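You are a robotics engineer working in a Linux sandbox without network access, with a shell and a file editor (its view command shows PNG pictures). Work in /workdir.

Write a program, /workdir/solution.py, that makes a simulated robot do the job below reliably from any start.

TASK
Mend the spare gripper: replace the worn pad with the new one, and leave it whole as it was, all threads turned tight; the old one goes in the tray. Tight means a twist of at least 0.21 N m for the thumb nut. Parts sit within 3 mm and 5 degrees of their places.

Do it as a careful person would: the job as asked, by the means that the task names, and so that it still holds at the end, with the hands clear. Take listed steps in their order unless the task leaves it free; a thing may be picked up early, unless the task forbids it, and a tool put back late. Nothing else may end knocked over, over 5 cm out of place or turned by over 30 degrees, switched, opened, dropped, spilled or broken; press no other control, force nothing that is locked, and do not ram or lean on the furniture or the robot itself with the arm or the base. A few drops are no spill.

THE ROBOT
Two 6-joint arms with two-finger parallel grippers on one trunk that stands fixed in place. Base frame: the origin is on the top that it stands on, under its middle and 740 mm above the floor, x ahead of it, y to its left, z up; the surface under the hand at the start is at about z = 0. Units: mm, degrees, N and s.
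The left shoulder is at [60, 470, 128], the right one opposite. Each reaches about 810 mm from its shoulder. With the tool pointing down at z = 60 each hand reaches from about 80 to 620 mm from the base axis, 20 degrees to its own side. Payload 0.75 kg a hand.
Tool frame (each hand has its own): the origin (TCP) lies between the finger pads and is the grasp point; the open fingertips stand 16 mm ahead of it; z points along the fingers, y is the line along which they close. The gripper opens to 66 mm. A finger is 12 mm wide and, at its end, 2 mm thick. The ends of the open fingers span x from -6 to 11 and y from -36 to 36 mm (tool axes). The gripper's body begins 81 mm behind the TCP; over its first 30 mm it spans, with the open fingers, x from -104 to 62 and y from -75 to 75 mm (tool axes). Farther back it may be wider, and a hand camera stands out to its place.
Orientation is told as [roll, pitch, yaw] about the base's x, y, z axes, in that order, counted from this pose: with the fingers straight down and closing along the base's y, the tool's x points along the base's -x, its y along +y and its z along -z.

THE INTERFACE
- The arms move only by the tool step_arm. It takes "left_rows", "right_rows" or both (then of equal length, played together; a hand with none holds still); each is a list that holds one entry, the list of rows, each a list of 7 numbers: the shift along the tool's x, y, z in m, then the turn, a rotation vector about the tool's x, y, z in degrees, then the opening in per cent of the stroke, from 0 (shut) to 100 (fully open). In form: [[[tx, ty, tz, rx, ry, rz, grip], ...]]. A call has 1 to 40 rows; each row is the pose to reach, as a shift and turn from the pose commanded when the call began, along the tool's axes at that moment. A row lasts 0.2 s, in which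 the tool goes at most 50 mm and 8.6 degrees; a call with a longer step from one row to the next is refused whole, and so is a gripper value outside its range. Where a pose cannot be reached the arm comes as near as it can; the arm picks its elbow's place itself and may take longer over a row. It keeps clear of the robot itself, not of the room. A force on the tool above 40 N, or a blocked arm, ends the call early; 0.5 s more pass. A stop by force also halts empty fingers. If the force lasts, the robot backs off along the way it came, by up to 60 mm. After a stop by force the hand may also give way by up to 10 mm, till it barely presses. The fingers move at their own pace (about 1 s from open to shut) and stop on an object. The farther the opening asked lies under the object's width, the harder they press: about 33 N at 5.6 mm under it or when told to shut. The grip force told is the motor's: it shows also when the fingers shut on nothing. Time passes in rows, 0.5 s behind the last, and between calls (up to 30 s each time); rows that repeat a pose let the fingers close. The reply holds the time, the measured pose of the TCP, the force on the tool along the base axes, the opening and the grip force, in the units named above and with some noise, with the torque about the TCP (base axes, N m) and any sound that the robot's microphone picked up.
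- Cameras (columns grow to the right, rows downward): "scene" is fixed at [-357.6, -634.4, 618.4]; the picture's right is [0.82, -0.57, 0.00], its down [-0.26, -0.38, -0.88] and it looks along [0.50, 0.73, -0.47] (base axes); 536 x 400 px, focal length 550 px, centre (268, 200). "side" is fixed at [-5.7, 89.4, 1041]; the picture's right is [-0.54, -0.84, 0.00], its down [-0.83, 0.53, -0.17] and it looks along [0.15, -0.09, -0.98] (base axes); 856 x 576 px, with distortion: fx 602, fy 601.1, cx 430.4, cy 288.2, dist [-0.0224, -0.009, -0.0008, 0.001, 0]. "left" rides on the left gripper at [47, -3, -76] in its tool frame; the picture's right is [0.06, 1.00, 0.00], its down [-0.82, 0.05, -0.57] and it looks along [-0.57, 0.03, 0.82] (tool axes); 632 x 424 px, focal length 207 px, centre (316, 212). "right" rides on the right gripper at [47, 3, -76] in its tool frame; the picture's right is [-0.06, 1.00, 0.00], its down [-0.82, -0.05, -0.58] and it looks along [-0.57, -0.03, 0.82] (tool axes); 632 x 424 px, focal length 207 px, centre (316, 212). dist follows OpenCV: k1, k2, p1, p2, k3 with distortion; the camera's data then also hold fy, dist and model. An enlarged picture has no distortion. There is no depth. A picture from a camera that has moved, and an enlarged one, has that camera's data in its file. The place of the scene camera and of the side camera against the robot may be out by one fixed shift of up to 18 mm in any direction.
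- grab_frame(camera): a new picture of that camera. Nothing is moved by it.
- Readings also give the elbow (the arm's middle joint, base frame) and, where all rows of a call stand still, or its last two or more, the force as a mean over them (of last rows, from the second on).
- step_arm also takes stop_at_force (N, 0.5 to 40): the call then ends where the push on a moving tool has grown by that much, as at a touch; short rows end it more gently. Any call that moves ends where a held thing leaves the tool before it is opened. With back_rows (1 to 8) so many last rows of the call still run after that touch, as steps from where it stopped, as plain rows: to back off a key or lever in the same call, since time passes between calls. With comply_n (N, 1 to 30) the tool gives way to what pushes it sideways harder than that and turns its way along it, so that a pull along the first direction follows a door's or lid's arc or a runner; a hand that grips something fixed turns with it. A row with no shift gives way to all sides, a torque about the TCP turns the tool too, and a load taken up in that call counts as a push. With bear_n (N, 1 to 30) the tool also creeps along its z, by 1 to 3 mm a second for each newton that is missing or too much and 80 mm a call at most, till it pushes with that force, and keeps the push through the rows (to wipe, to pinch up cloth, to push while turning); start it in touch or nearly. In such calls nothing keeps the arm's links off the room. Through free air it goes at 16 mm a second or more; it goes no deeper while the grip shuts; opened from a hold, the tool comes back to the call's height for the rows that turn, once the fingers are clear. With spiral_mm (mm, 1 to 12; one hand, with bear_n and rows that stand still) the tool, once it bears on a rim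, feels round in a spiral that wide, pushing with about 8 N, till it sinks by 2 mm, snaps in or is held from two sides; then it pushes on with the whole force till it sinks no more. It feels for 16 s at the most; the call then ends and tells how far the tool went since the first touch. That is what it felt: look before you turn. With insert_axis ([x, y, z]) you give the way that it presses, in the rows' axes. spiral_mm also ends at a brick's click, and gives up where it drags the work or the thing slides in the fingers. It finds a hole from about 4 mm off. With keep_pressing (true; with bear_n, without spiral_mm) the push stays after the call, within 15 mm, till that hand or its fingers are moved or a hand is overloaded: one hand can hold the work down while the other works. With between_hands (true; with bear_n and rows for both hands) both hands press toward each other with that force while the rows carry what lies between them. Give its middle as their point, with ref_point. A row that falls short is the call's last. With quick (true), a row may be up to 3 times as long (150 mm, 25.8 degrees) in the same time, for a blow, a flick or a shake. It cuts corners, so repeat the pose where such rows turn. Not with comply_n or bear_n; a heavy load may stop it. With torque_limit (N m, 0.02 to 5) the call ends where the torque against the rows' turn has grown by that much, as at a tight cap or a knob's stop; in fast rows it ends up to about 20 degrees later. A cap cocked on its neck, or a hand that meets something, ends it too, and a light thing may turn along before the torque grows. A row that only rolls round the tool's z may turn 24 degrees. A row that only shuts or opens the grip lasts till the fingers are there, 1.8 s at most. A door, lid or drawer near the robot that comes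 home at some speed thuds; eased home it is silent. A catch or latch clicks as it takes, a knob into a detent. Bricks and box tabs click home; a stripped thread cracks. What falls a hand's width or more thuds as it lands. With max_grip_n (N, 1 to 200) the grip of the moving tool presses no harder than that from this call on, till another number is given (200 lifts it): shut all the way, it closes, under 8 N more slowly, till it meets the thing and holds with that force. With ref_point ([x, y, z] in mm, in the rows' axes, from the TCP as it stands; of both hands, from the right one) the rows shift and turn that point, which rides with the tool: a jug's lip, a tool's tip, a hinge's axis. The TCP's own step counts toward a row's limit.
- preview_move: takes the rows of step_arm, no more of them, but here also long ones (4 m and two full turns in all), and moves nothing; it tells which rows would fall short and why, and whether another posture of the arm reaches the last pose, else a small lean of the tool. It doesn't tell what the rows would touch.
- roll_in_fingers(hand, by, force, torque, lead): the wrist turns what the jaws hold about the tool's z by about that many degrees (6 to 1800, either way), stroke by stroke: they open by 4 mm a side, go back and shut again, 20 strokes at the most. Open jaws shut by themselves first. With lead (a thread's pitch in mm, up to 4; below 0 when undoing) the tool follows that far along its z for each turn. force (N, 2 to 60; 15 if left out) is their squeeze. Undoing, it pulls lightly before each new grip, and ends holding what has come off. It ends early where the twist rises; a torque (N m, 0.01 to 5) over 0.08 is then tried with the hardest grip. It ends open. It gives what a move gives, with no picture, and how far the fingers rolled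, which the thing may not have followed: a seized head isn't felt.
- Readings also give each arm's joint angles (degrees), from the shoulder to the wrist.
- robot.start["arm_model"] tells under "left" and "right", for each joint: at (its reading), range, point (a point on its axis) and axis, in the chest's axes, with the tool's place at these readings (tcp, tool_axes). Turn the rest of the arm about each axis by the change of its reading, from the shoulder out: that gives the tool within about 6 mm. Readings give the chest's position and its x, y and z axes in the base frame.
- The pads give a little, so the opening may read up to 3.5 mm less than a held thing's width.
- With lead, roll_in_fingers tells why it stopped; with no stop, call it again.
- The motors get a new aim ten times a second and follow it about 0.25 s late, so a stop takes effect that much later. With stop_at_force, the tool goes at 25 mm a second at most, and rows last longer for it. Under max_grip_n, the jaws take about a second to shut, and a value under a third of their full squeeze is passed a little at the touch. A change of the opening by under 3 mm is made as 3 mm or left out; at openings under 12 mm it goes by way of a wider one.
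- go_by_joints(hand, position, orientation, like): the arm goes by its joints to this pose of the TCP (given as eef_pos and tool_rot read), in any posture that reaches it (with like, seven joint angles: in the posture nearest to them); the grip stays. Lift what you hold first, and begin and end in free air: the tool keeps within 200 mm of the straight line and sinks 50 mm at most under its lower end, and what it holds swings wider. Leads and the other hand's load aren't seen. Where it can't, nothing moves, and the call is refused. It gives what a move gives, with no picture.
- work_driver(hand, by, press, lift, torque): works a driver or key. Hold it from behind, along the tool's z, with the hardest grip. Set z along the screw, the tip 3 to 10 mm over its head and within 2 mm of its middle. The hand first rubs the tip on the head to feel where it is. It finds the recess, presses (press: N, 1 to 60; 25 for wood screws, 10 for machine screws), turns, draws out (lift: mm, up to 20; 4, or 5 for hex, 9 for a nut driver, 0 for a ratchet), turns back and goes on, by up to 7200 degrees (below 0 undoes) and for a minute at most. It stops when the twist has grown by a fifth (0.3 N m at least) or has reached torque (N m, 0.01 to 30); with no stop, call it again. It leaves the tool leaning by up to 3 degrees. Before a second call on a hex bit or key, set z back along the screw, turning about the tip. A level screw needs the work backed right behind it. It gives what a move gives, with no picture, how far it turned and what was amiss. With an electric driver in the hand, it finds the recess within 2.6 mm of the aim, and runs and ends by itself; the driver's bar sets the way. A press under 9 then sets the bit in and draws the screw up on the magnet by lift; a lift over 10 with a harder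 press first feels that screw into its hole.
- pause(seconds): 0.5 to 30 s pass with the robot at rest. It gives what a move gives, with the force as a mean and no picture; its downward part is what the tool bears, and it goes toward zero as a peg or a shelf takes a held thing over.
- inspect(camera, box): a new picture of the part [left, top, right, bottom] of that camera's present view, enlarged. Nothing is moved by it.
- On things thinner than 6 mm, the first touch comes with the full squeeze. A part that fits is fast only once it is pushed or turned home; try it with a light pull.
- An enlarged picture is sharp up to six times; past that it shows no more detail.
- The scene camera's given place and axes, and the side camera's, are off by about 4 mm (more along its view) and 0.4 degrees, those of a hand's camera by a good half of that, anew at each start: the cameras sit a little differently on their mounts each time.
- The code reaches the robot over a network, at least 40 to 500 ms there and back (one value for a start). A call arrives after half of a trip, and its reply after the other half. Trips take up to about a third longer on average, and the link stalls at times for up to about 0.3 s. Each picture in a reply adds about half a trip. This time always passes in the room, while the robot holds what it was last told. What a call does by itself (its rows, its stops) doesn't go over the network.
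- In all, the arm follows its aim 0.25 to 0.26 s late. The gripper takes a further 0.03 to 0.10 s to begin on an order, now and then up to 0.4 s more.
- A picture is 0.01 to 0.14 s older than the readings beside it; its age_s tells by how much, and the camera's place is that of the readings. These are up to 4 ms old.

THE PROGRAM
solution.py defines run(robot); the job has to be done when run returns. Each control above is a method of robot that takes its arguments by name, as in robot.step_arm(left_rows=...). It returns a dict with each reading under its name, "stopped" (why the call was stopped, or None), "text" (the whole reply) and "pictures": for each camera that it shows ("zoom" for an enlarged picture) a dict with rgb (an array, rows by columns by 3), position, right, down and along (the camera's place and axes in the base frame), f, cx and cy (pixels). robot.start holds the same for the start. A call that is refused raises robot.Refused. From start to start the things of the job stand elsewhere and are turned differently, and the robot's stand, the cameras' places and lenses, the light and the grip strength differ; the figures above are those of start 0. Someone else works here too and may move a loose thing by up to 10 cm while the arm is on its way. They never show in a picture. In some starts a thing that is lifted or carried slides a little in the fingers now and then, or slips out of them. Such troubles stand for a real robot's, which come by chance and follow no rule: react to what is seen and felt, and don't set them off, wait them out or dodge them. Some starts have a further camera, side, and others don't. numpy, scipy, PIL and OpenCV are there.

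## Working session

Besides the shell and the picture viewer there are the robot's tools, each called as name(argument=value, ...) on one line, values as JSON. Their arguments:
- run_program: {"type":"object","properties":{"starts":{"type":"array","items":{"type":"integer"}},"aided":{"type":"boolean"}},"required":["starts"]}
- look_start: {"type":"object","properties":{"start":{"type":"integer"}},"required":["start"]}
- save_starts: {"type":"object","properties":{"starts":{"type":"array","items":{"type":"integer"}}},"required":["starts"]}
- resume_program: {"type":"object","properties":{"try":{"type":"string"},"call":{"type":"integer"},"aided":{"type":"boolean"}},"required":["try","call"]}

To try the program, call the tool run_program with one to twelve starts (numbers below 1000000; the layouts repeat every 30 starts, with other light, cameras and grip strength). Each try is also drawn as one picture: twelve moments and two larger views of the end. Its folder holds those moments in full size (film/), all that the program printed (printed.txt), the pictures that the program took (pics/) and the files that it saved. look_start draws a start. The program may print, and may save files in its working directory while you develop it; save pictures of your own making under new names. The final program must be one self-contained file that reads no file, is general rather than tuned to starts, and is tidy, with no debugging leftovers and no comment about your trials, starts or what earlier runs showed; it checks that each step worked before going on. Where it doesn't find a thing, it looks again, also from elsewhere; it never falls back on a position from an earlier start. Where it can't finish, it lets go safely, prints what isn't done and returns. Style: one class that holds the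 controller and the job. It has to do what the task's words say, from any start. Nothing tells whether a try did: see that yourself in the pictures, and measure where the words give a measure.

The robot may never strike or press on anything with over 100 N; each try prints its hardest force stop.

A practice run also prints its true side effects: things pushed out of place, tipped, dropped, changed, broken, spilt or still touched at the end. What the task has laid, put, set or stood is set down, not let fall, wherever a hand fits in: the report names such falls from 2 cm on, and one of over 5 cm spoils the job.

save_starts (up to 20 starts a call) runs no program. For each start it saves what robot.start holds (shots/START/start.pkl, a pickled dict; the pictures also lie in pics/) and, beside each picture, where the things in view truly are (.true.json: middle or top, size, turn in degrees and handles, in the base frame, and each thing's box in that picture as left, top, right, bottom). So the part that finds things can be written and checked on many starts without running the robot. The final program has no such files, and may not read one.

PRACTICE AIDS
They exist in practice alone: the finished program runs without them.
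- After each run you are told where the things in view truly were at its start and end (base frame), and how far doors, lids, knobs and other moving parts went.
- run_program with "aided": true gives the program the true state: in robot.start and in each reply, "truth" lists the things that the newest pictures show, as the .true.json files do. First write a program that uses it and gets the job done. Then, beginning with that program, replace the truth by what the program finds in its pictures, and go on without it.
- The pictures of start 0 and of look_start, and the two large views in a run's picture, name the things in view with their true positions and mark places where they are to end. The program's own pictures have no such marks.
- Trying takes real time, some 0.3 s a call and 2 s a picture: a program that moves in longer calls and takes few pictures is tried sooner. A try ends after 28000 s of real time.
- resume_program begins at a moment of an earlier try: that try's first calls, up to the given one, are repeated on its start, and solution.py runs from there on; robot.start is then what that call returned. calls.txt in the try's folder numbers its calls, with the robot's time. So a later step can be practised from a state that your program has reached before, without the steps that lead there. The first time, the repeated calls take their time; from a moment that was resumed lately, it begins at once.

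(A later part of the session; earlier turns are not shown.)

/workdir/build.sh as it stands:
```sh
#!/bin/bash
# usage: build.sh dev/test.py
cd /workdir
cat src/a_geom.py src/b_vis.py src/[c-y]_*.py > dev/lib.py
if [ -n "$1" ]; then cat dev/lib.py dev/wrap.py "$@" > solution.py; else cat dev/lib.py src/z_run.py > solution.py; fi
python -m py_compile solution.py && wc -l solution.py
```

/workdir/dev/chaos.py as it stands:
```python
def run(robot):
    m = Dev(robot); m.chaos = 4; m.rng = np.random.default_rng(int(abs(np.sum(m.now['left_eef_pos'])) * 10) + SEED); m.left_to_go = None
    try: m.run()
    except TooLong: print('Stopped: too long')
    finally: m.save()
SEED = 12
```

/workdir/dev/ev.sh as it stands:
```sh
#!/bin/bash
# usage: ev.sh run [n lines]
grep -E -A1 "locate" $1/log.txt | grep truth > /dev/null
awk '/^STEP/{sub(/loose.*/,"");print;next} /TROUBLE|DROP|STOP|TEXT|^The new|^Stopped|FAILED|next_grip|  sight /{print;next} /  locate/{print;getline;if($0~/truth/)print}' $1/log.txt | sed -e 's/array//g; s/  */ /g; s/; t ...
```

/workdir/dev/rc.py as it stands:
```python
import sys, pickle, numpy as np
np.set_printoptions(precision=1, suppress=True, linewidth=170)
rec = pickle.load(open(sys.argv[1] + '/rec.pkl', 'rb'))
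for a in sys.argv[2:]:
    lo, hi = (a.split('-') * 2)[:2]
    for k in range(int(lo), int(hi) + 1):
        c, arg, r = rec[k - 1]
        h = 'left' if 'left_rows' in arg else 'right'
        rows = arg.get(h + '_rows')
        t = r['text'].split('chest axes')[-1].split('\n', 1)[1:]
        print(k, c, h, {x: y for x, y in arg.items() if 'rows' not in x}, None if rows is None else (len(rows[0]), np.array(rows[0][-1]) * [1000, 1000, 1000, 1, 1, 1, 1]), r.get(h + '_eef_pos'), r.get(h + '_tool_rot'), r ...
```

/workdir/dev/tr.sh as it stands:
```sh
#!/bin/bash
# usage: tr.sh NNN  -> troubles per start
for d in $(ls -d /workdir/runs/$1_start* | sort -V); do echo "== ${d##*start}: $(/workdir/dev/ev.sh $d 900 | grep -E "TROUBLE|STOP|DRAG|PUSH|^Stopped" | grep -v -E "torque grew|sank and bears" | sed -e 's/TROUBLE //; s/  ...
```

```bash
cd /workdir && python dev/rc.py runs/045_start132 84-90 | cut -c1-200; python dev/rc.py runs/042_start120 364-369 | cut -c1-200; grep -l "did not close" runs/0[34]*/log.txt runs/0[34]*/printed.txt | wc -l;  grep -h "TROUBLE" runs/04[0-9]_*/log.txt | sed 's/TROUBLE [0-9]* //; s/\[.*//' | sort | uniq -c | sort -rn
```

```text
84 step_arm right {} (2, array([-3.4,  3.1,  1.7,  0.2,  0.1,  0.1, 78.8])) [277.2, -21.3, 141.2] [-3.1, 4.2, 92.5] [-1.9, -3.6, -0.3] 52.2 None 
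85 step_arm right {'stop_at_force': 15} (7, array([ 1.8,  3.4, 25.3, -0.3,  0.9, -0.3, 78.8])) [277.3, -20.4, 120.6] [-3.2, 4.4, 92.9] [1.0, 1.1, 2.0] 52.2 None 
86 step_arm right {'stop_at_force': 15} (6, array([-0.3, -0.5, 15.6, -0.1, -0. ,  0. , 78.8])) [276.5, -21.3, 104.9] [-3.0, 4.5, 93.1] [0.5, -0.4, 0.7] 52.2 None 
87 step_arm right {} (2, array([0., 0., 0., 0., 0., 0., 0.])) [276.8, -21.6, 102.5] [-3.1, 4.5, 93.1] [1.0, 0.2, 2.7] 39.8 None 
88 step_arm right {} (2, array([ 0. ,  0. ,  0. ,  0. ,  0. ,  0. , 78.5])) [276.3, -22.3, 102.3] [-2.9, 4.6, 93.1] [-0.7, -0.6, -0.1] 51.9 None 
89 step_arm right {} (13, array([  3.4,  -3.9, -56.5,   0.6,  -1.3,   0.4,  78.5])) [275.9, -22.2, 143.5] [-2.7, 5.1, 92.6] [1.0, 0.5, -1.9] 51.9 None 
90 step_arm right {} (2, array([ 2.3, -0.8,  7.8,  0.1,  0. ,  0.4, 78.8])) [275.9, -21.6, 141.4] [-3.0, 4.2, 92.7] [1.7, 4.2, 0.7] 51.9 None 
364 step_arm right {} (2, array([ 1.8,  0.3,  0.2, -0.1,  0.4, -0.7, 78.8])) [125.1, -200.1, 33.1] [-1.1, 0.2, -0.3] [-0.5, -1.7, -1.0] 52.1 None 
365 step_arm right {'stop_at_force': 15} (6, array([ 0.3, -2.2, 18.4,  0. ,  0.7, -0. , 78.8])) [124.1, -196.5, 18.8] [-0.2, 0.6, 0.5] [0.5, 1.2, 0.9] 52.1 None 
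366 step_arm right {} (2, array([-1.5,  2.8, -3.7,  0.2, -1.1,  0.6, 78.8])) [125.4, -199.5, 18.7] [-1.0, 0.2, -0.5] [-0.6, -1.4, 0.7] 52.1 None 
367 step_arm right {} (2, array([0., 0., 0., 0., 0., 0., 0.])) [125.8, -199.0, 18.7] [-1.1, 0.1, -0.7] [-0.5, -0.5, 0.0] 0.0 None 
368 step_arm right {} (2, array([ 0. ,  0. ,  0. ,  0. ,  0. ,  0. , 18.2])) [125.9, -198.5, 18.7] [-1.0, 0.1, -0.6] [0.6, -0.7, 0.1] 12.0 None 
369 step_arm right {} (13, array([  0.6,   2.6, -48.2,  -0.7,   0.1,  -0.6,  18.2])) [124.8, -197.2, 62.0] [-1.2, 0.3, -0.1] [-0.6, -0.1, -2.5] 12.0 None 
4
     45 the new pad has slipped (let fall)
     28 the keeper has slipped (let fall)
     24 the worn pad has slipped (let fall)
     23 the nut has slipped (let fall)
     11 the worn pad lies where neither hand can take it
     10 the right hand has no clear way to 
      8 the nut was not found
      7 the new pad has slipped out of the fingers
      5 the nut has slipped out of the fingers
      4 the left arm was stopped: it did not get where it was sent
      4 the keeper has slipped out of the fingers
      2 the new pad does not go down to its seat
      2 the fingers did not close on the keeper
      1 the nut lies where neither hand can take it
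      1 the nut has not taken the thread
      1 the left arm was stopped: stopped in row 11 (left hand): the force on the tool passed its limit at 40 N (the readings are from after the stop); the commanded pose is now the measured one
      1 the keeper lies where neither hand can take it
      1 the keeper is not at its seat
```

```bash
cd /workdir && sed -i 's/SEED = 12/SEED = 13/' dev/chaos.py && ./build.sh dev/chaos.py
```

```text
1983 solution.py
```

run_program(starts=[136,137,138,139,140,141,142,143,144,145,146,147], aided=true)

```text
start 136: the program ran to its end; ended at 670 s after 347 calls; force stops 0; side effects: none; picture: runs/047_start136/film.png
truly, at the start (base frame, mm): finger pad middle [270.0, 74.0, 88.0], turned 90.0 degrees; pad keeper middle [270.0, 112.0, 93.0], turned 90.0 degrees; new pad middle [215.0, 257.0, 26.0], turned 124.0 degrees; pad keeper middle [270.0, -72.0, 93.0], turned -90.0 degrees; thumb nut middle [270.0, 118.0, 107.0], turned -90.0 degrees; thumb nut middle [270.0, -78.0, 107.0], turned -90.0 degrees; worn pad middle [270.0, -34.0, 88.0], turned -90.0 degrees; scrap tray top [265.0, -290.0, 4.0], turned -72.0 degrees; leaflet middle [572.0, -35.0, 133.0], turned -94.0 degrees; tray middle [265.0, -290.0, 15.0], turned -72.0 degrees
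truly, at the end (base frame, mm): finger pad middle [270.0, 74.0, 88.0], turned 90.0 degrees; pad keeper middle [270.0, 112.0, 93.0], turned 90.0 degrees; new pad middle [270.0, -35.0, 88.0], turned -90.0 degrees; pad keeper middle [270.0, -72.0, 93.0], turned -90.0 degrees; thumb nut middle [270.0, 118.0, 107.0], turned -90.0 degrees; thumb nut middle [270.0, -78.0, 107.0], turned -60.0 degrees; worn pad middle [269.0, -287.0, 30.0], turned 18.0 degrees; scrap tray top [265.0, -290.0, 4.0], turned -72.0 degrees; tray middle [265.0, -290.0, 15.0], turned -72.0 degrees
The new pad is in, the nut is tight (0.39 N m) and the worn pad is in the tray.

start 137: the program ran to its end; ended at 997 s after 439 calls; force stops 0; side effects: none; picture: runs/047_start137/film.png
truly, at the start (base frame, mm): finger pad middle [270.0, 124.0, 88.0], turned 90.0 degrees; pad keeper middle [270.0, 162.0, 93.0], turned 90.0 degrees; new pad middle [351.0, 5.0, 26.0], turned 169.0 degrees; pad keeper middle [270.0, -22.0, 93.0], turned -90.0 degrees; thumb nut middle [270.0, 168.0, 107.0], turned -90.0 degrees; thumb nut middle [270.0, -28.0, 107.0], turned -90.0 degrees; worn pad middle [270.0, 16.0, 88.0], turned -90.0 degrees; scrap tray top [163.0, -220.0, 4.0], turned -104.0 degrees; leaflet middle [501.0, 7.0, 133.0], turned -89.0 degrees; tray middle [163.0, -220.0, 15.0], turned -104.0 degrees
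truly, at the end (base frame, mm): finger pad middle [270.0, 124.0, 88.0], turned 90.0 degrees; pad keeper middle [270.0, 162.0, 93.0], turned 90.0 degrees; new pad middle [270.0, 16.0, 88.0], turned -90.0 degrees; pad keeper middle [270.0, -22.0, 93.0], turned -90.0 degrees; thumb nut middle [270.0, 168.0, 107.0], turned -90.0 degrees; thumb nut middle [270.0, -28.0, 107.0], turned -121.0 degrees; worn pad middle [171.0, -220.0, 30.0], turned -15.0 degrees; scrap tray top [163.0, -220.0, 4.0], turned -104.0 degrees; tray middle [163.0, -220.0, 15.0], turned -104.0 degrees
The new pad is in, the nut is tight (0.32 N m) and the worn pad is in the tray.

start 138: the program ran to its end; ended at 821 s after 414 calls; force stops 0; side effects: none; picture: runs/047_start138/film.png
truly, at the start (base frame, mm): finger pad middle [320.0, 124.0, 88.0], turned 90.0 degrees; pad keeper middle [320.0, 162.0, 93.0], turned 90.0 degrees; new pad middle [417.0, 67.0, 26.0], turned 180.0 degrees; pad keeper middle [320.0, -22.0, 93.0], turned -90.0 degrees; thumb nut middle [320.0, 168.0, 107.0], turned -90.0 degrees; thumb nut middle [320.0, -28.0, 107.0], turned -90.0 degrees; worn pad middle [320.0, 16.0, 88.0], turned -90.0 degrees; scrap tray top [278.0, -216.0, 4.0], turned -126.0 degrees; tray middle [278.0, -216.0, 15.0], turned -126.0 degrees; leaflet middle [637.0, 96.0, 133.0], turned -86.0 degrees
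truly, at the end (base frame, mm): finger pad middle [320.0, 124.0, 88.0], turned 90.0 degrees; pad keeper middle [320.0, 162.0, 93.0], turned 90.0 degrees; new pad middle [417.0, 67.0, 26.0], turned 180.0 degrees; pad keeper middle [320.0, -22.0, 93.0], turned -90.0 degrees; thumb nut middle [320.0, 168.0, 107.0], turned -90.0 degrees; thumb nut middle [320.0, -28.0, 107.0], turned -90.0 degrees; worn pad middle [320.0, 16.0, 88.0], turned -90.0 degrees; scrap tray top [278.0, -216.0, 4.0], turned -126.0 degrees; tray middle [278.0, -216.0, 15.0], turned -126.0 degrees
Stopped, because the new pad was not found. Not done: the worn pad is not in the tray; the new pad is not on the jaw; the nut has not been tightened.

start 139: the program ran to its end; ended at 920 s after 324 calls; force stops 0; side effects: grip pad worn was dropped, not set down; picture: runs/047_start139/film.png
truly, at the start (base frame, mm): finger pad middle [170.0, 74.0, 88.0], turned 90.0 degrees; pad keeper middle [170.0, 112.0, 93.0], turned 90.0 degrees; new pad middle [70.0, 147.0, 26.0], turned 55.0 degrees; pad keeper middle [170.0, -72.0, 93.0], turned -90.0 degrees; thumb nut middle [170.0, 118.0, 107.0], turned -90.0 degrees; thumb nut middle [170.0, -78.0, 107.0], turned -90.0 degrees; worn pad middle [170.0, -34.0, 88.0], turned -90.0 degrees; scrap tray top [228.0, -249.0, 4.0], turned -97.0 degrees; leaflet middle [478.0, -67.0, 133.0], turned -84.0 degrees; tray middle [228.0, -249.0, 15.0], turned -97.0 degrees; work gloves middle [502.0, 459.0, 13.0], turned -102.0 degrees
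truly, at the end (base frame, mm): finger pad middle [170.0, 74.0, 88.0], turned 90.0 degrees; pad keeper middle [170.0, 112.0, 93.0], turned 90.0 degrees; new pad middle [70.0, 147.0, 26.0], turned 55.0 degrees; pad keeper middle [67.0, -280.0, 5.0], turned -90.0 degrees; thumb nut middle [170.0, 118.0, 107.0], turned -90.0 degrees; thumb nut middle [86.0, -200.0, 9.0], turned 13.0 degrees; worn pad middle [68.0, 62.0, 17.0], turned -168.0 degrees; scrap tray top [228.0, -249.0, 4.0], turned -97.0 degrees; tray middle [228.0, -249.0, 15.0], turned -97.0 degrees; work gloves middle [502.0, 459.0, 13.0], turned -102.0 degrees; leaflet middle [478.0, -67.0, 133.0], turned -84.0 degrees
Stopped, because the worn pad lies where neither hand can take it. Not done: the worn pad is not in the tray; the new pad is not on the jaw; the keeper is not on the jaw; the nut is not on the jaw; the nut has not been tightened.

start 140: the program ran to its end; ended at 1026 s after 486 calls; force stops 0; side effects: none; picture: runs/047_start140/film.png
truly, at the start (base frame, mm): finger pad middle [270.0, 124.0, 88.0], turned 90.0 degrees; pad keeper middle [270.0, 162.0, 93.0], turned 90.0 degrees; new pad middle [184.0, 48.0, 26.0], turned -61.0 degrees; pad keeper middle [270.0, -22.0, 93.0], turned -90.0 degrees; thumb nut middle [270.0, 168.0, 107.0], turned -90.0 degrees; thumb nut middle [270.0, -28.0, 107.0], turned -90.0 degrees; worn pad middle [270.0, 16.0, 88.0], turned -90.0 degrees; scrap tray top [335.0, -215.0, 4.0], turned -81.0 degrees; tray middle [335.0, -215.0, 15.0], turned -81.0 degrees; leaflet middle [565.0, 114.0, 133.0], turned -78.0 degrees
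truly, at the end (base frame, mm): finger pad middle [270.0, 124.0, 88.0], turned 90.0 degrees; pad keeper middle [270.0, 162.0, 93.0], turned 90.0 degrees; new pad middle [270.0, 15.0, 88.0], turned -90.0 degrees; pad keeper middle [270.0, -22.0, 93.0], turned -90.0 degrees; thumb nut middle [270.0, 168.0, 107.0], turned -90.0 degrees; thumb nut middle [270.0, -28.0, 107.0], turned -152.0 degrees; worn pad middle [333.0, -212.0, 21.0], turned 14.0 degrees; scrap tray top [335.0, -215.0, 4.0], turned -81.0 degrees; tray middle [335.0, -215.0, 15.0], turned -81.0 degrees
The new pad is in, the nut is tight (0.35 N m) and the worn pad is in the tray.

start 141: the program ran to its end; ended at 951 s after 464 calls; force stops 0; side effects: none; picture: runs/047_start141/film.png
truly, at the start (base frame, mm): finger pad middle [270.0, 74.0, 88.0], turned 90.0 degrees; pad keeper middle [270.0, 112.0, 93.0], turned 90.0 degrees; new pad middle [125.0, 282.0, 26.0], turned 20.0 degrees; pad keeper middle [270.0, -72.0, 93.0], turned -90.0 degrees; thumb nut middle [270.0, 118.0, 107.0], turned -90.0 degrees; thumb nut middle [270.0, -78.0, 107.0], turned -90.0 degrees; worn pad middle [270.0, -34.0, 88.0], turned -90.0 degrees; scrap tray top [268.0, -224.0, 4.0], turned -88.0 degrees; leaflet middle [457.0, -12.0, 133.0], turned -86.0 degrees; tray middle [268.0, -224.0, 15.0], turned -88.0 degrees
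truly, at the end (base frame, mm): finger pad middle [270.0, 74.0, 88.0], turned 90.0 degrees; pad keeper middle [270.0, 112.0, 93.0], turned 90.0 degrees; new pad middle [270.0, -35.0, 88.0], turned -90.0 degrees; pad keeper middle [270.0, -72.0, 93.0], turned -90.0 degrees; thumb nut middle [270.0, 118.0, 107.0], turned -90.0 degrees; thumb nut middle [270.0, -78.0, 107.0], turned 78.0 degrees; worn pad middle [271.0, -222.0, 30.0], turned 2.0 degrees; scrap tray top [268.0, -223.0, 4.0], turned -88.0 degrees; tray middle [268.0, -223.0, 15.0], turned -88.0 degrees
The new pad is in, the nut is tight (0.32 N m) and the worn pad is in the tray.

start 142: the program ran to its end; ended at 982 s after 449 calls; force stops 0; side effects: none; picture: runs/047_start142/film.png
truly, at the start (base frame, mm): finger pad middle [220.0, 74.0, 88.0], turned 90.0 degrees; pad keeper middle [220.0, 112.0, 93.0], turned 90.0 degrees; new pad middle [275.0, 224.0, 26.0], turned -124.0 degrees; pad keeper middle [220.0, -72.0, 93.0], turned -90.0 degrees; thumb nut middle [220.0, 118.0, 107.0], turned -90.0 degrees; thumb nut middle [220.0, -78.0, 107.0], turned -90.0 degrees; worn pad middle [220.0, -34.0, 88.0], turned -90.0 degrees; scrap tray top [223.0, -275.0, 4.0], turned -72.0 degrees; leaflet middle [466.0, -45.0, 133.0], turned -78.0 degrees; tray middle [223.0, -275.0, 15.0], turned -72.0 degrees
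truly, at the end (base frame, mm): finger pad middle [220.0, 74.0, 88.0], turned 90.0 degrees; pad keeper middle [220.0, 112.0, 93.0], turned 90.0 degrees; new pad middle [220.0, -34.0, 88.0], turned -90.0 degrees; pad keeper middle [220.0, -72.0, 93.0], turned -91.0 degrees; thumb nut middle [220.0, 118.0, 107.0], turned -90.0 degrees; thumb nut middle [220.0, -78.0, 107.0], turned -56.0 degrees; worn pad middle [228.0, -274.0, 30.0], turned 18.0 degrees; scrap tray top [223.0, -275.0, 4.0], turned -72.0 degrees; tray middle [223.0, -275.0, 15.0], turned -72.0 degrees
The new pad is in, the nut is tight (0.31 N m) and the worn pad is in the tray.

start 143: the program ran to its end; ended at 1142 s after 528 calls; force stops 0; side effects: none; picture: runs/047_start143/film.png
truly, at the start (base frame, mm): finger pad middle [220.0, 74.0, 88.0], turned 90.0 degrees; pad keeper middle [220.0, 112.0, 93.0], turned 90.0 degrees; new pad middle [254.0, 256.0, 26.0], turned 156.0 degrees; pad keeper middle [220.0, -72.0, 93.0], turned -90.0 degrees; thumb nut middle [220.0, 118.0, 107.0], turned -90.0 degrees; thumb nut middle [220.0, -78.0, 107.0], turned -90.0 degrees; worn pad middle [220.0, -34.0, 88.0], turned -90.0 degrees; scrap tray top [256.0, -242.0, 4.0], turned -112.0 degrees; leaflet middle [493.0, -7.0, 133.0], turned -105.0 degrees; tray middle [256.0, -242.0, 15.0], turned -112.0 degrees; work gloves middle [552.0, 459.0, 13.0], turned -102.0 degrees
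truly, at the end (base frame, mm): finger pad middle [220.0, 74.0, 88.0], turned 90.0 degrees; pad keeper middle [220.0, 112.0, 93.0], turned 90.0 degrees; new pad middle [220.0, -35.0, 88.0], turned -90.0 degrees; pad keeper middle [220.0, -72.0, 93.0], turned -89.0 degrees; thumb nut middle [220.0, 118.0, 107.0], turned -90.0 degrees; thumb nut middle [220.0, -78.0, 107.0], turned 121.0 degrees; worn pad middle [259.0, -243.0, 30.0], turned -22.0 degrees; scrap tray top [256.0, -242.0, 4.0], turned -112.0 degrees; tray middle [256.0, -242.0, 15.0], turned -112.0 degrees
The new pad is in, the nut is tight (0.34 N m) and the worn pad is in the tray.

start 144: the program ran to its end; ended at 825 s after 376 calls; force stops 0; side effects: none; picture: runs/047_start144/film.png
truly, at the start (base frame, mm): finger pad middle [270.0, 74.0, 88.0], turned 90.0 degrees; pad keeper middle [270.0, 112.0, 93.0], turned 90.0 degrees; new pad middle [353.0, -84.0, 26.0], turned 173.0 degrees; pad keeper middle [270.0, -72.0, 93.0], turned -90.0 degrees; thumb nut middle [270.0, 118.0, 107.0], turned -90.0 degrees; thumb nut middle [270.0, -78.0, 107.0], turned -90.0 degrees; worn pad middle [270.0, -34.0, 88.0], turned -90.0 degrees; scrap tray top [155.0, -234.0, 4.0], turned -102.0 degrees; leaflet middle [564.0, 56.0, 133.0], turned -98.0 degrees; tray middle [155.0, -234.0, 15.0], turned -102.0 degrees
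truly, at the end (base frame, mm): finger pad middle [270.0, 74.0, 88.0], turned 90.0 degrees; pad keeper middle [270.0, 112.0, 93.0], turned 90.0 degrees; new pad middle [270.0, -35.0, 88.0], turned -90.0 degrees; pad keeper middle [270.0, -72.0, 93.0], turned -90.0 degrees; thumb nut middle [270.0, 118.0, 107.0], turned -90.0 degrees; thumb nut middle [270.0, -78.0, 107.0], turned -151.0 degrees; worn pad middle [161.0, -233.0, 30.0], turned -12.0 degrees; scrap tray top [155.0, -234.0, 4.0], turned -102.0 degrees; tray middle [155.0, -234.0, 15.0], turned -102.0 degrees
The new pad is in, the nut is tight (0.33 N m) and the worn pad is in the tray.

start 145: the program ran to its end; ended at 925 s after 452 calls; force stops 0; side effects: none; picture: runs/047_start145/film.png
truly, at the start (base frame, mm): finger pad middle [270.0, 24.0, 88.0], turned 90.0 degrees; pad keeper middle [270.0, 62.0, 93.0], turned 90.0 degrees; new pad middle [200.0, 182.0, 26.0], turned 144.0 degrees; pad keeper middle [270.0, -122.0, 93.0], turned -90.0 degrees; thumb nut middle [270.0, 68.0, 107.0], turned -90.0 degrees; thumb nut middle [270.0, -128.0, 107.0], turned -90.0 degrees; worn pad middle [270.0, -84.0, 88.0], turned -90.0 degrees; scrap tray top [190.0, -258.0, 4.0], turned -99.0 degrees; tray middle [190.0, -258.0, 15.0], turned -99.0 degrees; leaflet middle [553.0, -78.0, 133.0], turned -87.0 degrees
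truly, at the end (base frame, mm): finger pad middle [270.0, 24.0, 88.0], turned 90.0 degrees; pad keeper middle [270.0, 62.0, 93.0], turned 90.0 degrees; new pad middle [270.0, -85.0, 88.0], turned -90.0 degrees; pad keeper middle [270.0, -122.0, 93.0], turned -90.0 degrees; thumb nut middle [270.0, 68.0, 107.0], turned -90.0 degrees; thumb nut middle [270.0, -128.0, 107.0], turned -68.0 degrees; worn pad middle [195.0, -258.0, 30.0], turned -10.0 degrees; scrap tray top [190.0, -258.0, 4.0], turned -99.0 degrees; tray middle [190.0, -258.0, 15.0], turned -99.0 degrees
The new pad is in, the nut is tight (0.32 N m) and the worn pad is in the tray.

start 146: the program ran to its end; ended at 1086 s after 556 calls; force stops 0; side effects: none; picture: runs/047_start146/film.png
truly, at the start (base frame, mm): finger pad middle [270.0, 74.0, 88.0], turned 90.0 degrees; pad keeper middle [270.0, 112.0, 93.0], turned 90.0 degrees; new pad middle [145.0, 111.0, 26.0], turned -116.0 degrees; pad keeper middle [270.0, -72.0, 93.0], turned -90.0 degrees; thumb nut middle [270.0, 118.0, 107.0], turned -90.0 degrees; thumb nut middle [270.0, -78.0, 107.0], turned -90.0 degrees; worn pad middle [270.0, -34.0, 88.0], turned -90.0 degrees; scrap tray top [266.0, -256.0, 4.0], turned -116.0 degrees; tray middle [266.0, -256.0, 15.0], turned -116.0 degrees; leaflet middle [560.0, -27.0, 133.0], turned -83.0 degrees
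truly, at the end (base frame, mm): finger pad middle [270.0, 74.0, 88.0], turned 90.0 degrees; pad keeper middle [270.0, 112.0, 93.0], turned 90.0 degrees; new pad middle [270.0, -35.0, 88.0], turned -90.0 degrees; pad keeper middle [270.0, -72.0, 93.0], turned -90.0 degrees; thumb nut middle [270.0, 118.0, 107.0], turned -90.0 degrees; thumb nut middle [270.0, -78.0, 107.0], turned 90.0 degrees; worn pad middle [268.0, -255.0, 30.0], turned -26.0 degrees; scrap tray top [266.0, -256.0, 4.0], turned -116.0 degrees; tray middle [266.0, -256.0, 15.0], turned -116.0 degrees
The new pad is in, the nut is tight (0.30 N m) and the worn pad is in the tray.

start 147: the program ran to its end; ended at 1315 s after 630 calls; force stops 0; side effects: none; picture: runs/047_start147/film.png
truly, at the start (base frame, mm): finger pad middle [270.0, 74.0, 88.0], turned 90.0 degrees; pad keeper middle [270.0, 112.0, 93.0], turned 90.0 degrees; new pad middle [273.0, 290.0, 26.0], turned 121.0 degrees; pad keeper middle [270.0, -72.0, 93.0], turned -90.0 degrees; thumb nut middle [270.0, 118.0, 107.0], turned -90.0 degrees; thumb nut middle [270.0, -78.0, 107.0], turned -90.0 degrees; worn pad middle [270.0, -34.0, 88.0], turned -90.0 degrees; scrap tray top [139.0, -204.0, 4.0], turned -52.0 degrees; leaflet middle [548.0, -53.0, 133.0], turned -72.0 degrees; tray middle [139.0, -204.0, 15.0], turned -52.0 degrees; work gloves middle [602.0, 459.0, 13.0], turned -102.0 degrees
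truly, at the end (base frame, mm): finger pad middle [270.0, 74.0, 88.0], turned 90.0 degrees; pad keeper middle [270.0, 112.0, 93.0], turned 90.0 degrees; new pad middle [270.0, -34.0, 88.0], turned -90.0 degrees; pad keeper middle [270.0, -72.0, 93.0], turned -90.0 degrees; thumb nut middle [270.0, 118.0, 107.0], turned -90.0 degrees; thumb nut middle [270.0, -78.0, 107.0], turned -67.0 degrees; worn pad middle [145.0, -201.0, 30.0], turned 37.0 degrees; scrap tray top [139.0, -204.0, 4.0], turned -52.0 degrees; tray middle [139.0, -204.0, 15.0], turned -52.0 degrees
The new pad is in, the nut is tight (0.31 N m) and the worn pad is in the tray.
```

```bash
cd /workdir && dev/tr.sh 047 420
```

```text
== 136: 101 keeper DROP;202 keeper SLIP; 
== 137: 141 new pad DROP;164 new pad DROP;189 new pad DROP;265 keeper DROP; 
== 138: 69 new pad was not found;118 new pad was not found;167 new pad was not found;216 new pad was not found;265 new pad was not found;314 new pad was not found;363 new pad was not found;412 new pad was not found;Stopped, because new pad was not found. Not done: the worn pad is not in the tray; the new pad is not on the jaw; the nut has not been tightened.; 
== 139: 123 worn pad DROP;146 worn pad DROP;drag worn pad right;drag worn pad left;push worn pad left;drag worn pad left;push worn pad left;drag worn pad left;push worn pad right;drag worn pad left;230 worn pad lies where neither hand can take it;243 worn pad lies where neither hand can take it;256 worn pad lies where neither hand can take it;269 worn pad lies where neither hand can take it;282 worn pad lies where neither ha 
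== 140: 125 worn pad DROP;156 worn pad DROP;187 worn pad DROP;215 worn pad DROP; 
== 141: 68 nut SLIP;135 new pad SLIP;162 new pad DROP;190 new pad DROP;219 new pad DROP;245 new pad DROP; 
== 142: 93 keeper DROP;118 worn pad DROP;179 new pad DROP;202 new pad DROP;push keeper left;drag keeper left;push keeper left; 
== 143: 186 keeper DROP;251 nut DROP;280 nut DROP;342 nut DROP; 
== 144: 143 new pad DROP;262 nut DROP; 
== 145: 145 new pad DROP;177 new pad DROP;208 new pad DROP;283 keeper DROP;308 keeper SLIP; 
== 146: 73 nut SLIP; STOP 99 stopped in row 6 (right hand): held thing left the tool [-0.4, 0.5, -0.3];101 nut SLIP;133 nut DROP;180 worn pad DROP;304 keeper DROP;331 keeper DROP; 
== 147: 154 new pad SLIP;239 new pad DROP;265 new pad DROP;290 new pad DROP;314 new pad DROP;340 new pad SLIP; 
```

```bash
cd /workdir; cat runs/047_start138/log.txt | cut -c1-220 | head -120; ls runs/047_start138 runs/047_start138/pics | head -120
```

```text
=== checkpoint s01 0 t 0.0 real 0
STEP ['worn pad', 'keeper', 'nut'] held {} loose {} binned False
  fit 1 share 0.98 moved [ 0.55 -1.89  1.12 -0.08 -0.    0.17] at [ 219.45 -345.16  330.22] yaw -0.0 tilt 179.8
  fit 2 share 0.98 moved [ 2.81 -2.01 -2.02 -0.08  0.    0.16] at [ 219.42 -345.15  330.36] yaw -0.0 tilt 179.8
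  fit 3 share 0.65 moved [-0.45 -0.78  0.55  0.04 -0.01 -0.07] at [ 220.74 -344.23  326.37] yaw -0.3 tilt 179.6
  fit 4 share 0.70 moved [ 3.61 -0.7  -0.72  0.08  0.01 -0.16] at [ 217.93 -343.78  334.93] yaw -0.4 tilt 179.6
  fit 5 share 0.44 moved [-1.14  0.31  0.03  0.02 -0.   -0.03] at [ 222.34 -343.25  322.58] yaw -0.2 tilt 179.7
  fit 6 share 0.83 moved [ 11.64  37.38 -27.22  -3.92  -1.1   -1.92] at [318.02 -52.24 -20.16] yaw 2.1 tilt 4.1
  zero right [-0.   -0.28 -0.28  3.64 -0.93  0.03] rig [300.23 -17.35] 3.40
  fit 7 share 0.89 moved [ 0.27  1.31 -1.24 -0.37 -0.03 -0.18] at [307.58 -22.06  -0.6 ] yaw 3.4 tilt 0.4
  zero right [ 0.   -0.32 -0.17  3.74 -1.23  2.25] rig [313.58 -19.9 ] 1.23
  fit 8 share 0.85 moved [ 1.45  1.47 -2.08 -0.    0.01  0.01] at [221.35 342.47 326.82] yaw -0.1 tilt 179.8
  fit 9 share 0.67 moved [ 0.52 -1.2   1.97  0.02  0.   -0.06] at [218.13 339.67 334.15] yaw -0.2 tilt 179.8
  fit 10 share 0.85 moved [-0.81  1.35  1.07  0.    0.    0.  ] at [221.38 342.48 326.69] yaw -0.1 tilt 179.8
  fit 11 share 0.61 moved [ 2.59 -0.99 -0.33  0.01  0.01 -0.03] at [217.92 339.76 335.12] yaw -0.1 tilt 179.8
  fit 12 share 0.41 moved [-1.82  0.3  -0.35 -0.02 -0.    0.03] at [222.65 341.56 321.99] yaw -0.1 tilt 179.8
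  fit 13 share 1.00 moved [ 1.41  1.51 -2.07  0.01  0.01 -0.02] at [299.72 180.3  337.23] yaw 0.2 tilt 179.5
  fit 14 share 0.52 moved [ 1.46 -0.27  0.02 -0.    0.01 -0.01] at [297.47 178.35 342.59] yaw 0.2 tilt 179.5
  fit 15 share 1.00 moved [-0.84  1.34  1.07  0.01  0.01 -0.02] at [299.75 180.31 337.1 ] yaw 0.2 tilt 179.5
  fit 16 share 0.56 moved [ 2.62 -0.98 -0.31 -0.    0.01 -0.  ] at [296.35 177.47 345.54] yaw 0.2 tilt 179.5
  fit 17 share 0.70 moved [-2.05  0.42  1.12 -0.09 -0.01  0.18] at [300.82 179.6  333.87] yaw 0.4 tilt 179.6
  fit 18 share 0.89 moved [-0.73  1.48  1.93 -1.2  -0.46 -0.24] at [314.06 -41.11   3.99] yaw -1.5 tilt 1.3
  zero left [-0.5  -0.35  0.26 -0.56  1.4   1.03] rig [317.86 -24.3 ] 0.33
  note tray [ 277.13 -213.75    0.  ] yaw 60.0 tilt 0.0
=== checkpoint s02 18 t 22.3 real 33
STEP ['worn pad', 'keeper', 'nut'] held {} loose {'tray': [277.0, -214.0, 0.0]} binned False
TROUBLE 69 the new pad was not found
=== checkpoint t02 69 t 133.7 real 151
Trying again: the new pad was not found.
=== checkpoint s03 69 t 133.7 real 151
STEP ['worn pad', 'keeper', 'nut'] held {} loose {'tray': [277.0, -214.0, 0.0]} binned False
TROUBLE 118 the new pad was not found
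=== checkpoint t03 118 t 230.9 real 271
Trying again: the new pad was not found.
=== checkpoint s04 118 t 230.9 real 271
STEP ['worn pad', 'keeper', 'nut'] held {} loose {'tray': [277.0, -214.0, 0.0]} binned False
TROUBLE 167 the new pad was not found
=== checkpoint t04 167 t 328.2 real 380
Trying again: the new pad was not found.
=== checkpoint s05 167 t 328.2 real 380
STEP ['worn pad', 'keeper', 'nut'] held {} loose {'tray': [277.0, -214.0, 0.0]} binned False
TROUBLE 216 the new pad was not found
=== checkpoint t05 216 t 426.0 real 494
Trying again: the new pad was not found.
=== checkpoint s06 216 t 426.0 real 494
STEP ['worn pad', 'keeper', 'nut'] held {} loose {'tray': [277.0, -214.0, 0.0]} binned False
TROUBLE 265 the new pad was not found
=== checkpoint t06 265 t 523.5 real 611
Trying again: the new pad was not found.
=== checkpoint s07 265 t 523.5 real 611
STEP ['worn pad', 'keeper', 'nut'] held {} loose {'tray': [277.0, -214.0, 0.0]} binned False
TROUBLE 314 the new pad was not found
=== checkpoint t07 314 t 621.1 real 720
Trying again: the new pad was not found.
=== checkpoint s08 314 t 621.1 real 720
STEP ['worn pad', 'keeper', 'nut'] held {} loose {'tray': [277.0, -214.0, 0.0]} binned False
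TROUBLE 363 the new pad was not found
=== checkpoint t08 363 t 718.3 real 819
Trying again: the new pad was not found.
=== checkpoint s09 363 t 718.3 real 819
STEP ['worn pad', 'keeper', 'nut'] held {} loose {'tray': [277.0, -214.0, 0.0]} binned False
TROUBLE 412 the new pad was not found
=== checkpoint t09 412 t 815.3 real 924
Stopped, because the new pad was not found. Not done: the worn pad is not in the tray; the new pad is not on the jaw; the nut has not been tightened.
runs/047_start138:
calls.txt
cp_s01_0.pkl
cp_s02_18.pkl
cp_s03_69.pkl
cp_s04_118.pkl
cp_s05_167.pkl
cp_s06_216.pkl
cp_s07_265.pkl
cp_s08_314.pkl
cp_s09_363.pkl
cp_t02_69.pkl
cp_t03_118.pkl
cp_t04_167.pkl
cp_t05_216.pkl
cp_t06_265.pkl
cp_t07_314.pkl
cp_t08_363.pkl
cp_t09_412.pkl
film
film.png
fit001.jpg
fit002.jpg
fit003.jpg
fit004.jpg
fit005.jpg
fit006.jpg
fit007.jpg
fit008.jpg
fit009.jpg
fit010.jpg
fit011.jpg
fit012.jpg
fit013.jpg
fit014.jpg
fit015.jpg
fit016.jpg
fit017.jpg
fit018.jpg
log.txt
pics
printed.txt
rec.pkl
solution.py

runs/047_start138/pics:
000_left.json
000_left.png
000_right.json
000_right.png
000_scene.json
000_scene.png
000_side.json
000_side.png
005_zoom.json
005_zoom.png
006_right.json
006_right.png
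008_right.json
008_right.png
011_right.json
011_right.png
013_zoom.json
013_zoom.png
014_left.json
014_left.png
018_zoom.json
018_zoom.png
019_left.json
019_left.png
021_left.json
021_left.png
024_left.json
024_left.png
028_right.json
028_right.png
032_left.json
032_left.png
036_right.json
036_right.png
040_left.json
040_left.png
042_right.json
042_right.png
044_left.json
044_left.png
048_right.json
048_right.png
052_left.json
052_left.png
055_right.json
055_right.png
059_left.json
059_left.png
063_right.json
063_right.png
067_left.json
067_left.png
071_right.json
071_right.png
075_left.json
075_left.png
079_right.json
079_right.png
083_left.json
083_left.png
087_right.json
087_right.png
089_right.json
089_right.png
091_right.json
091_right.png
095_right.json
095_right.png
097_right.json
097_right.png
101_left.json
101_left.png
103_right.json
103_right.png
```

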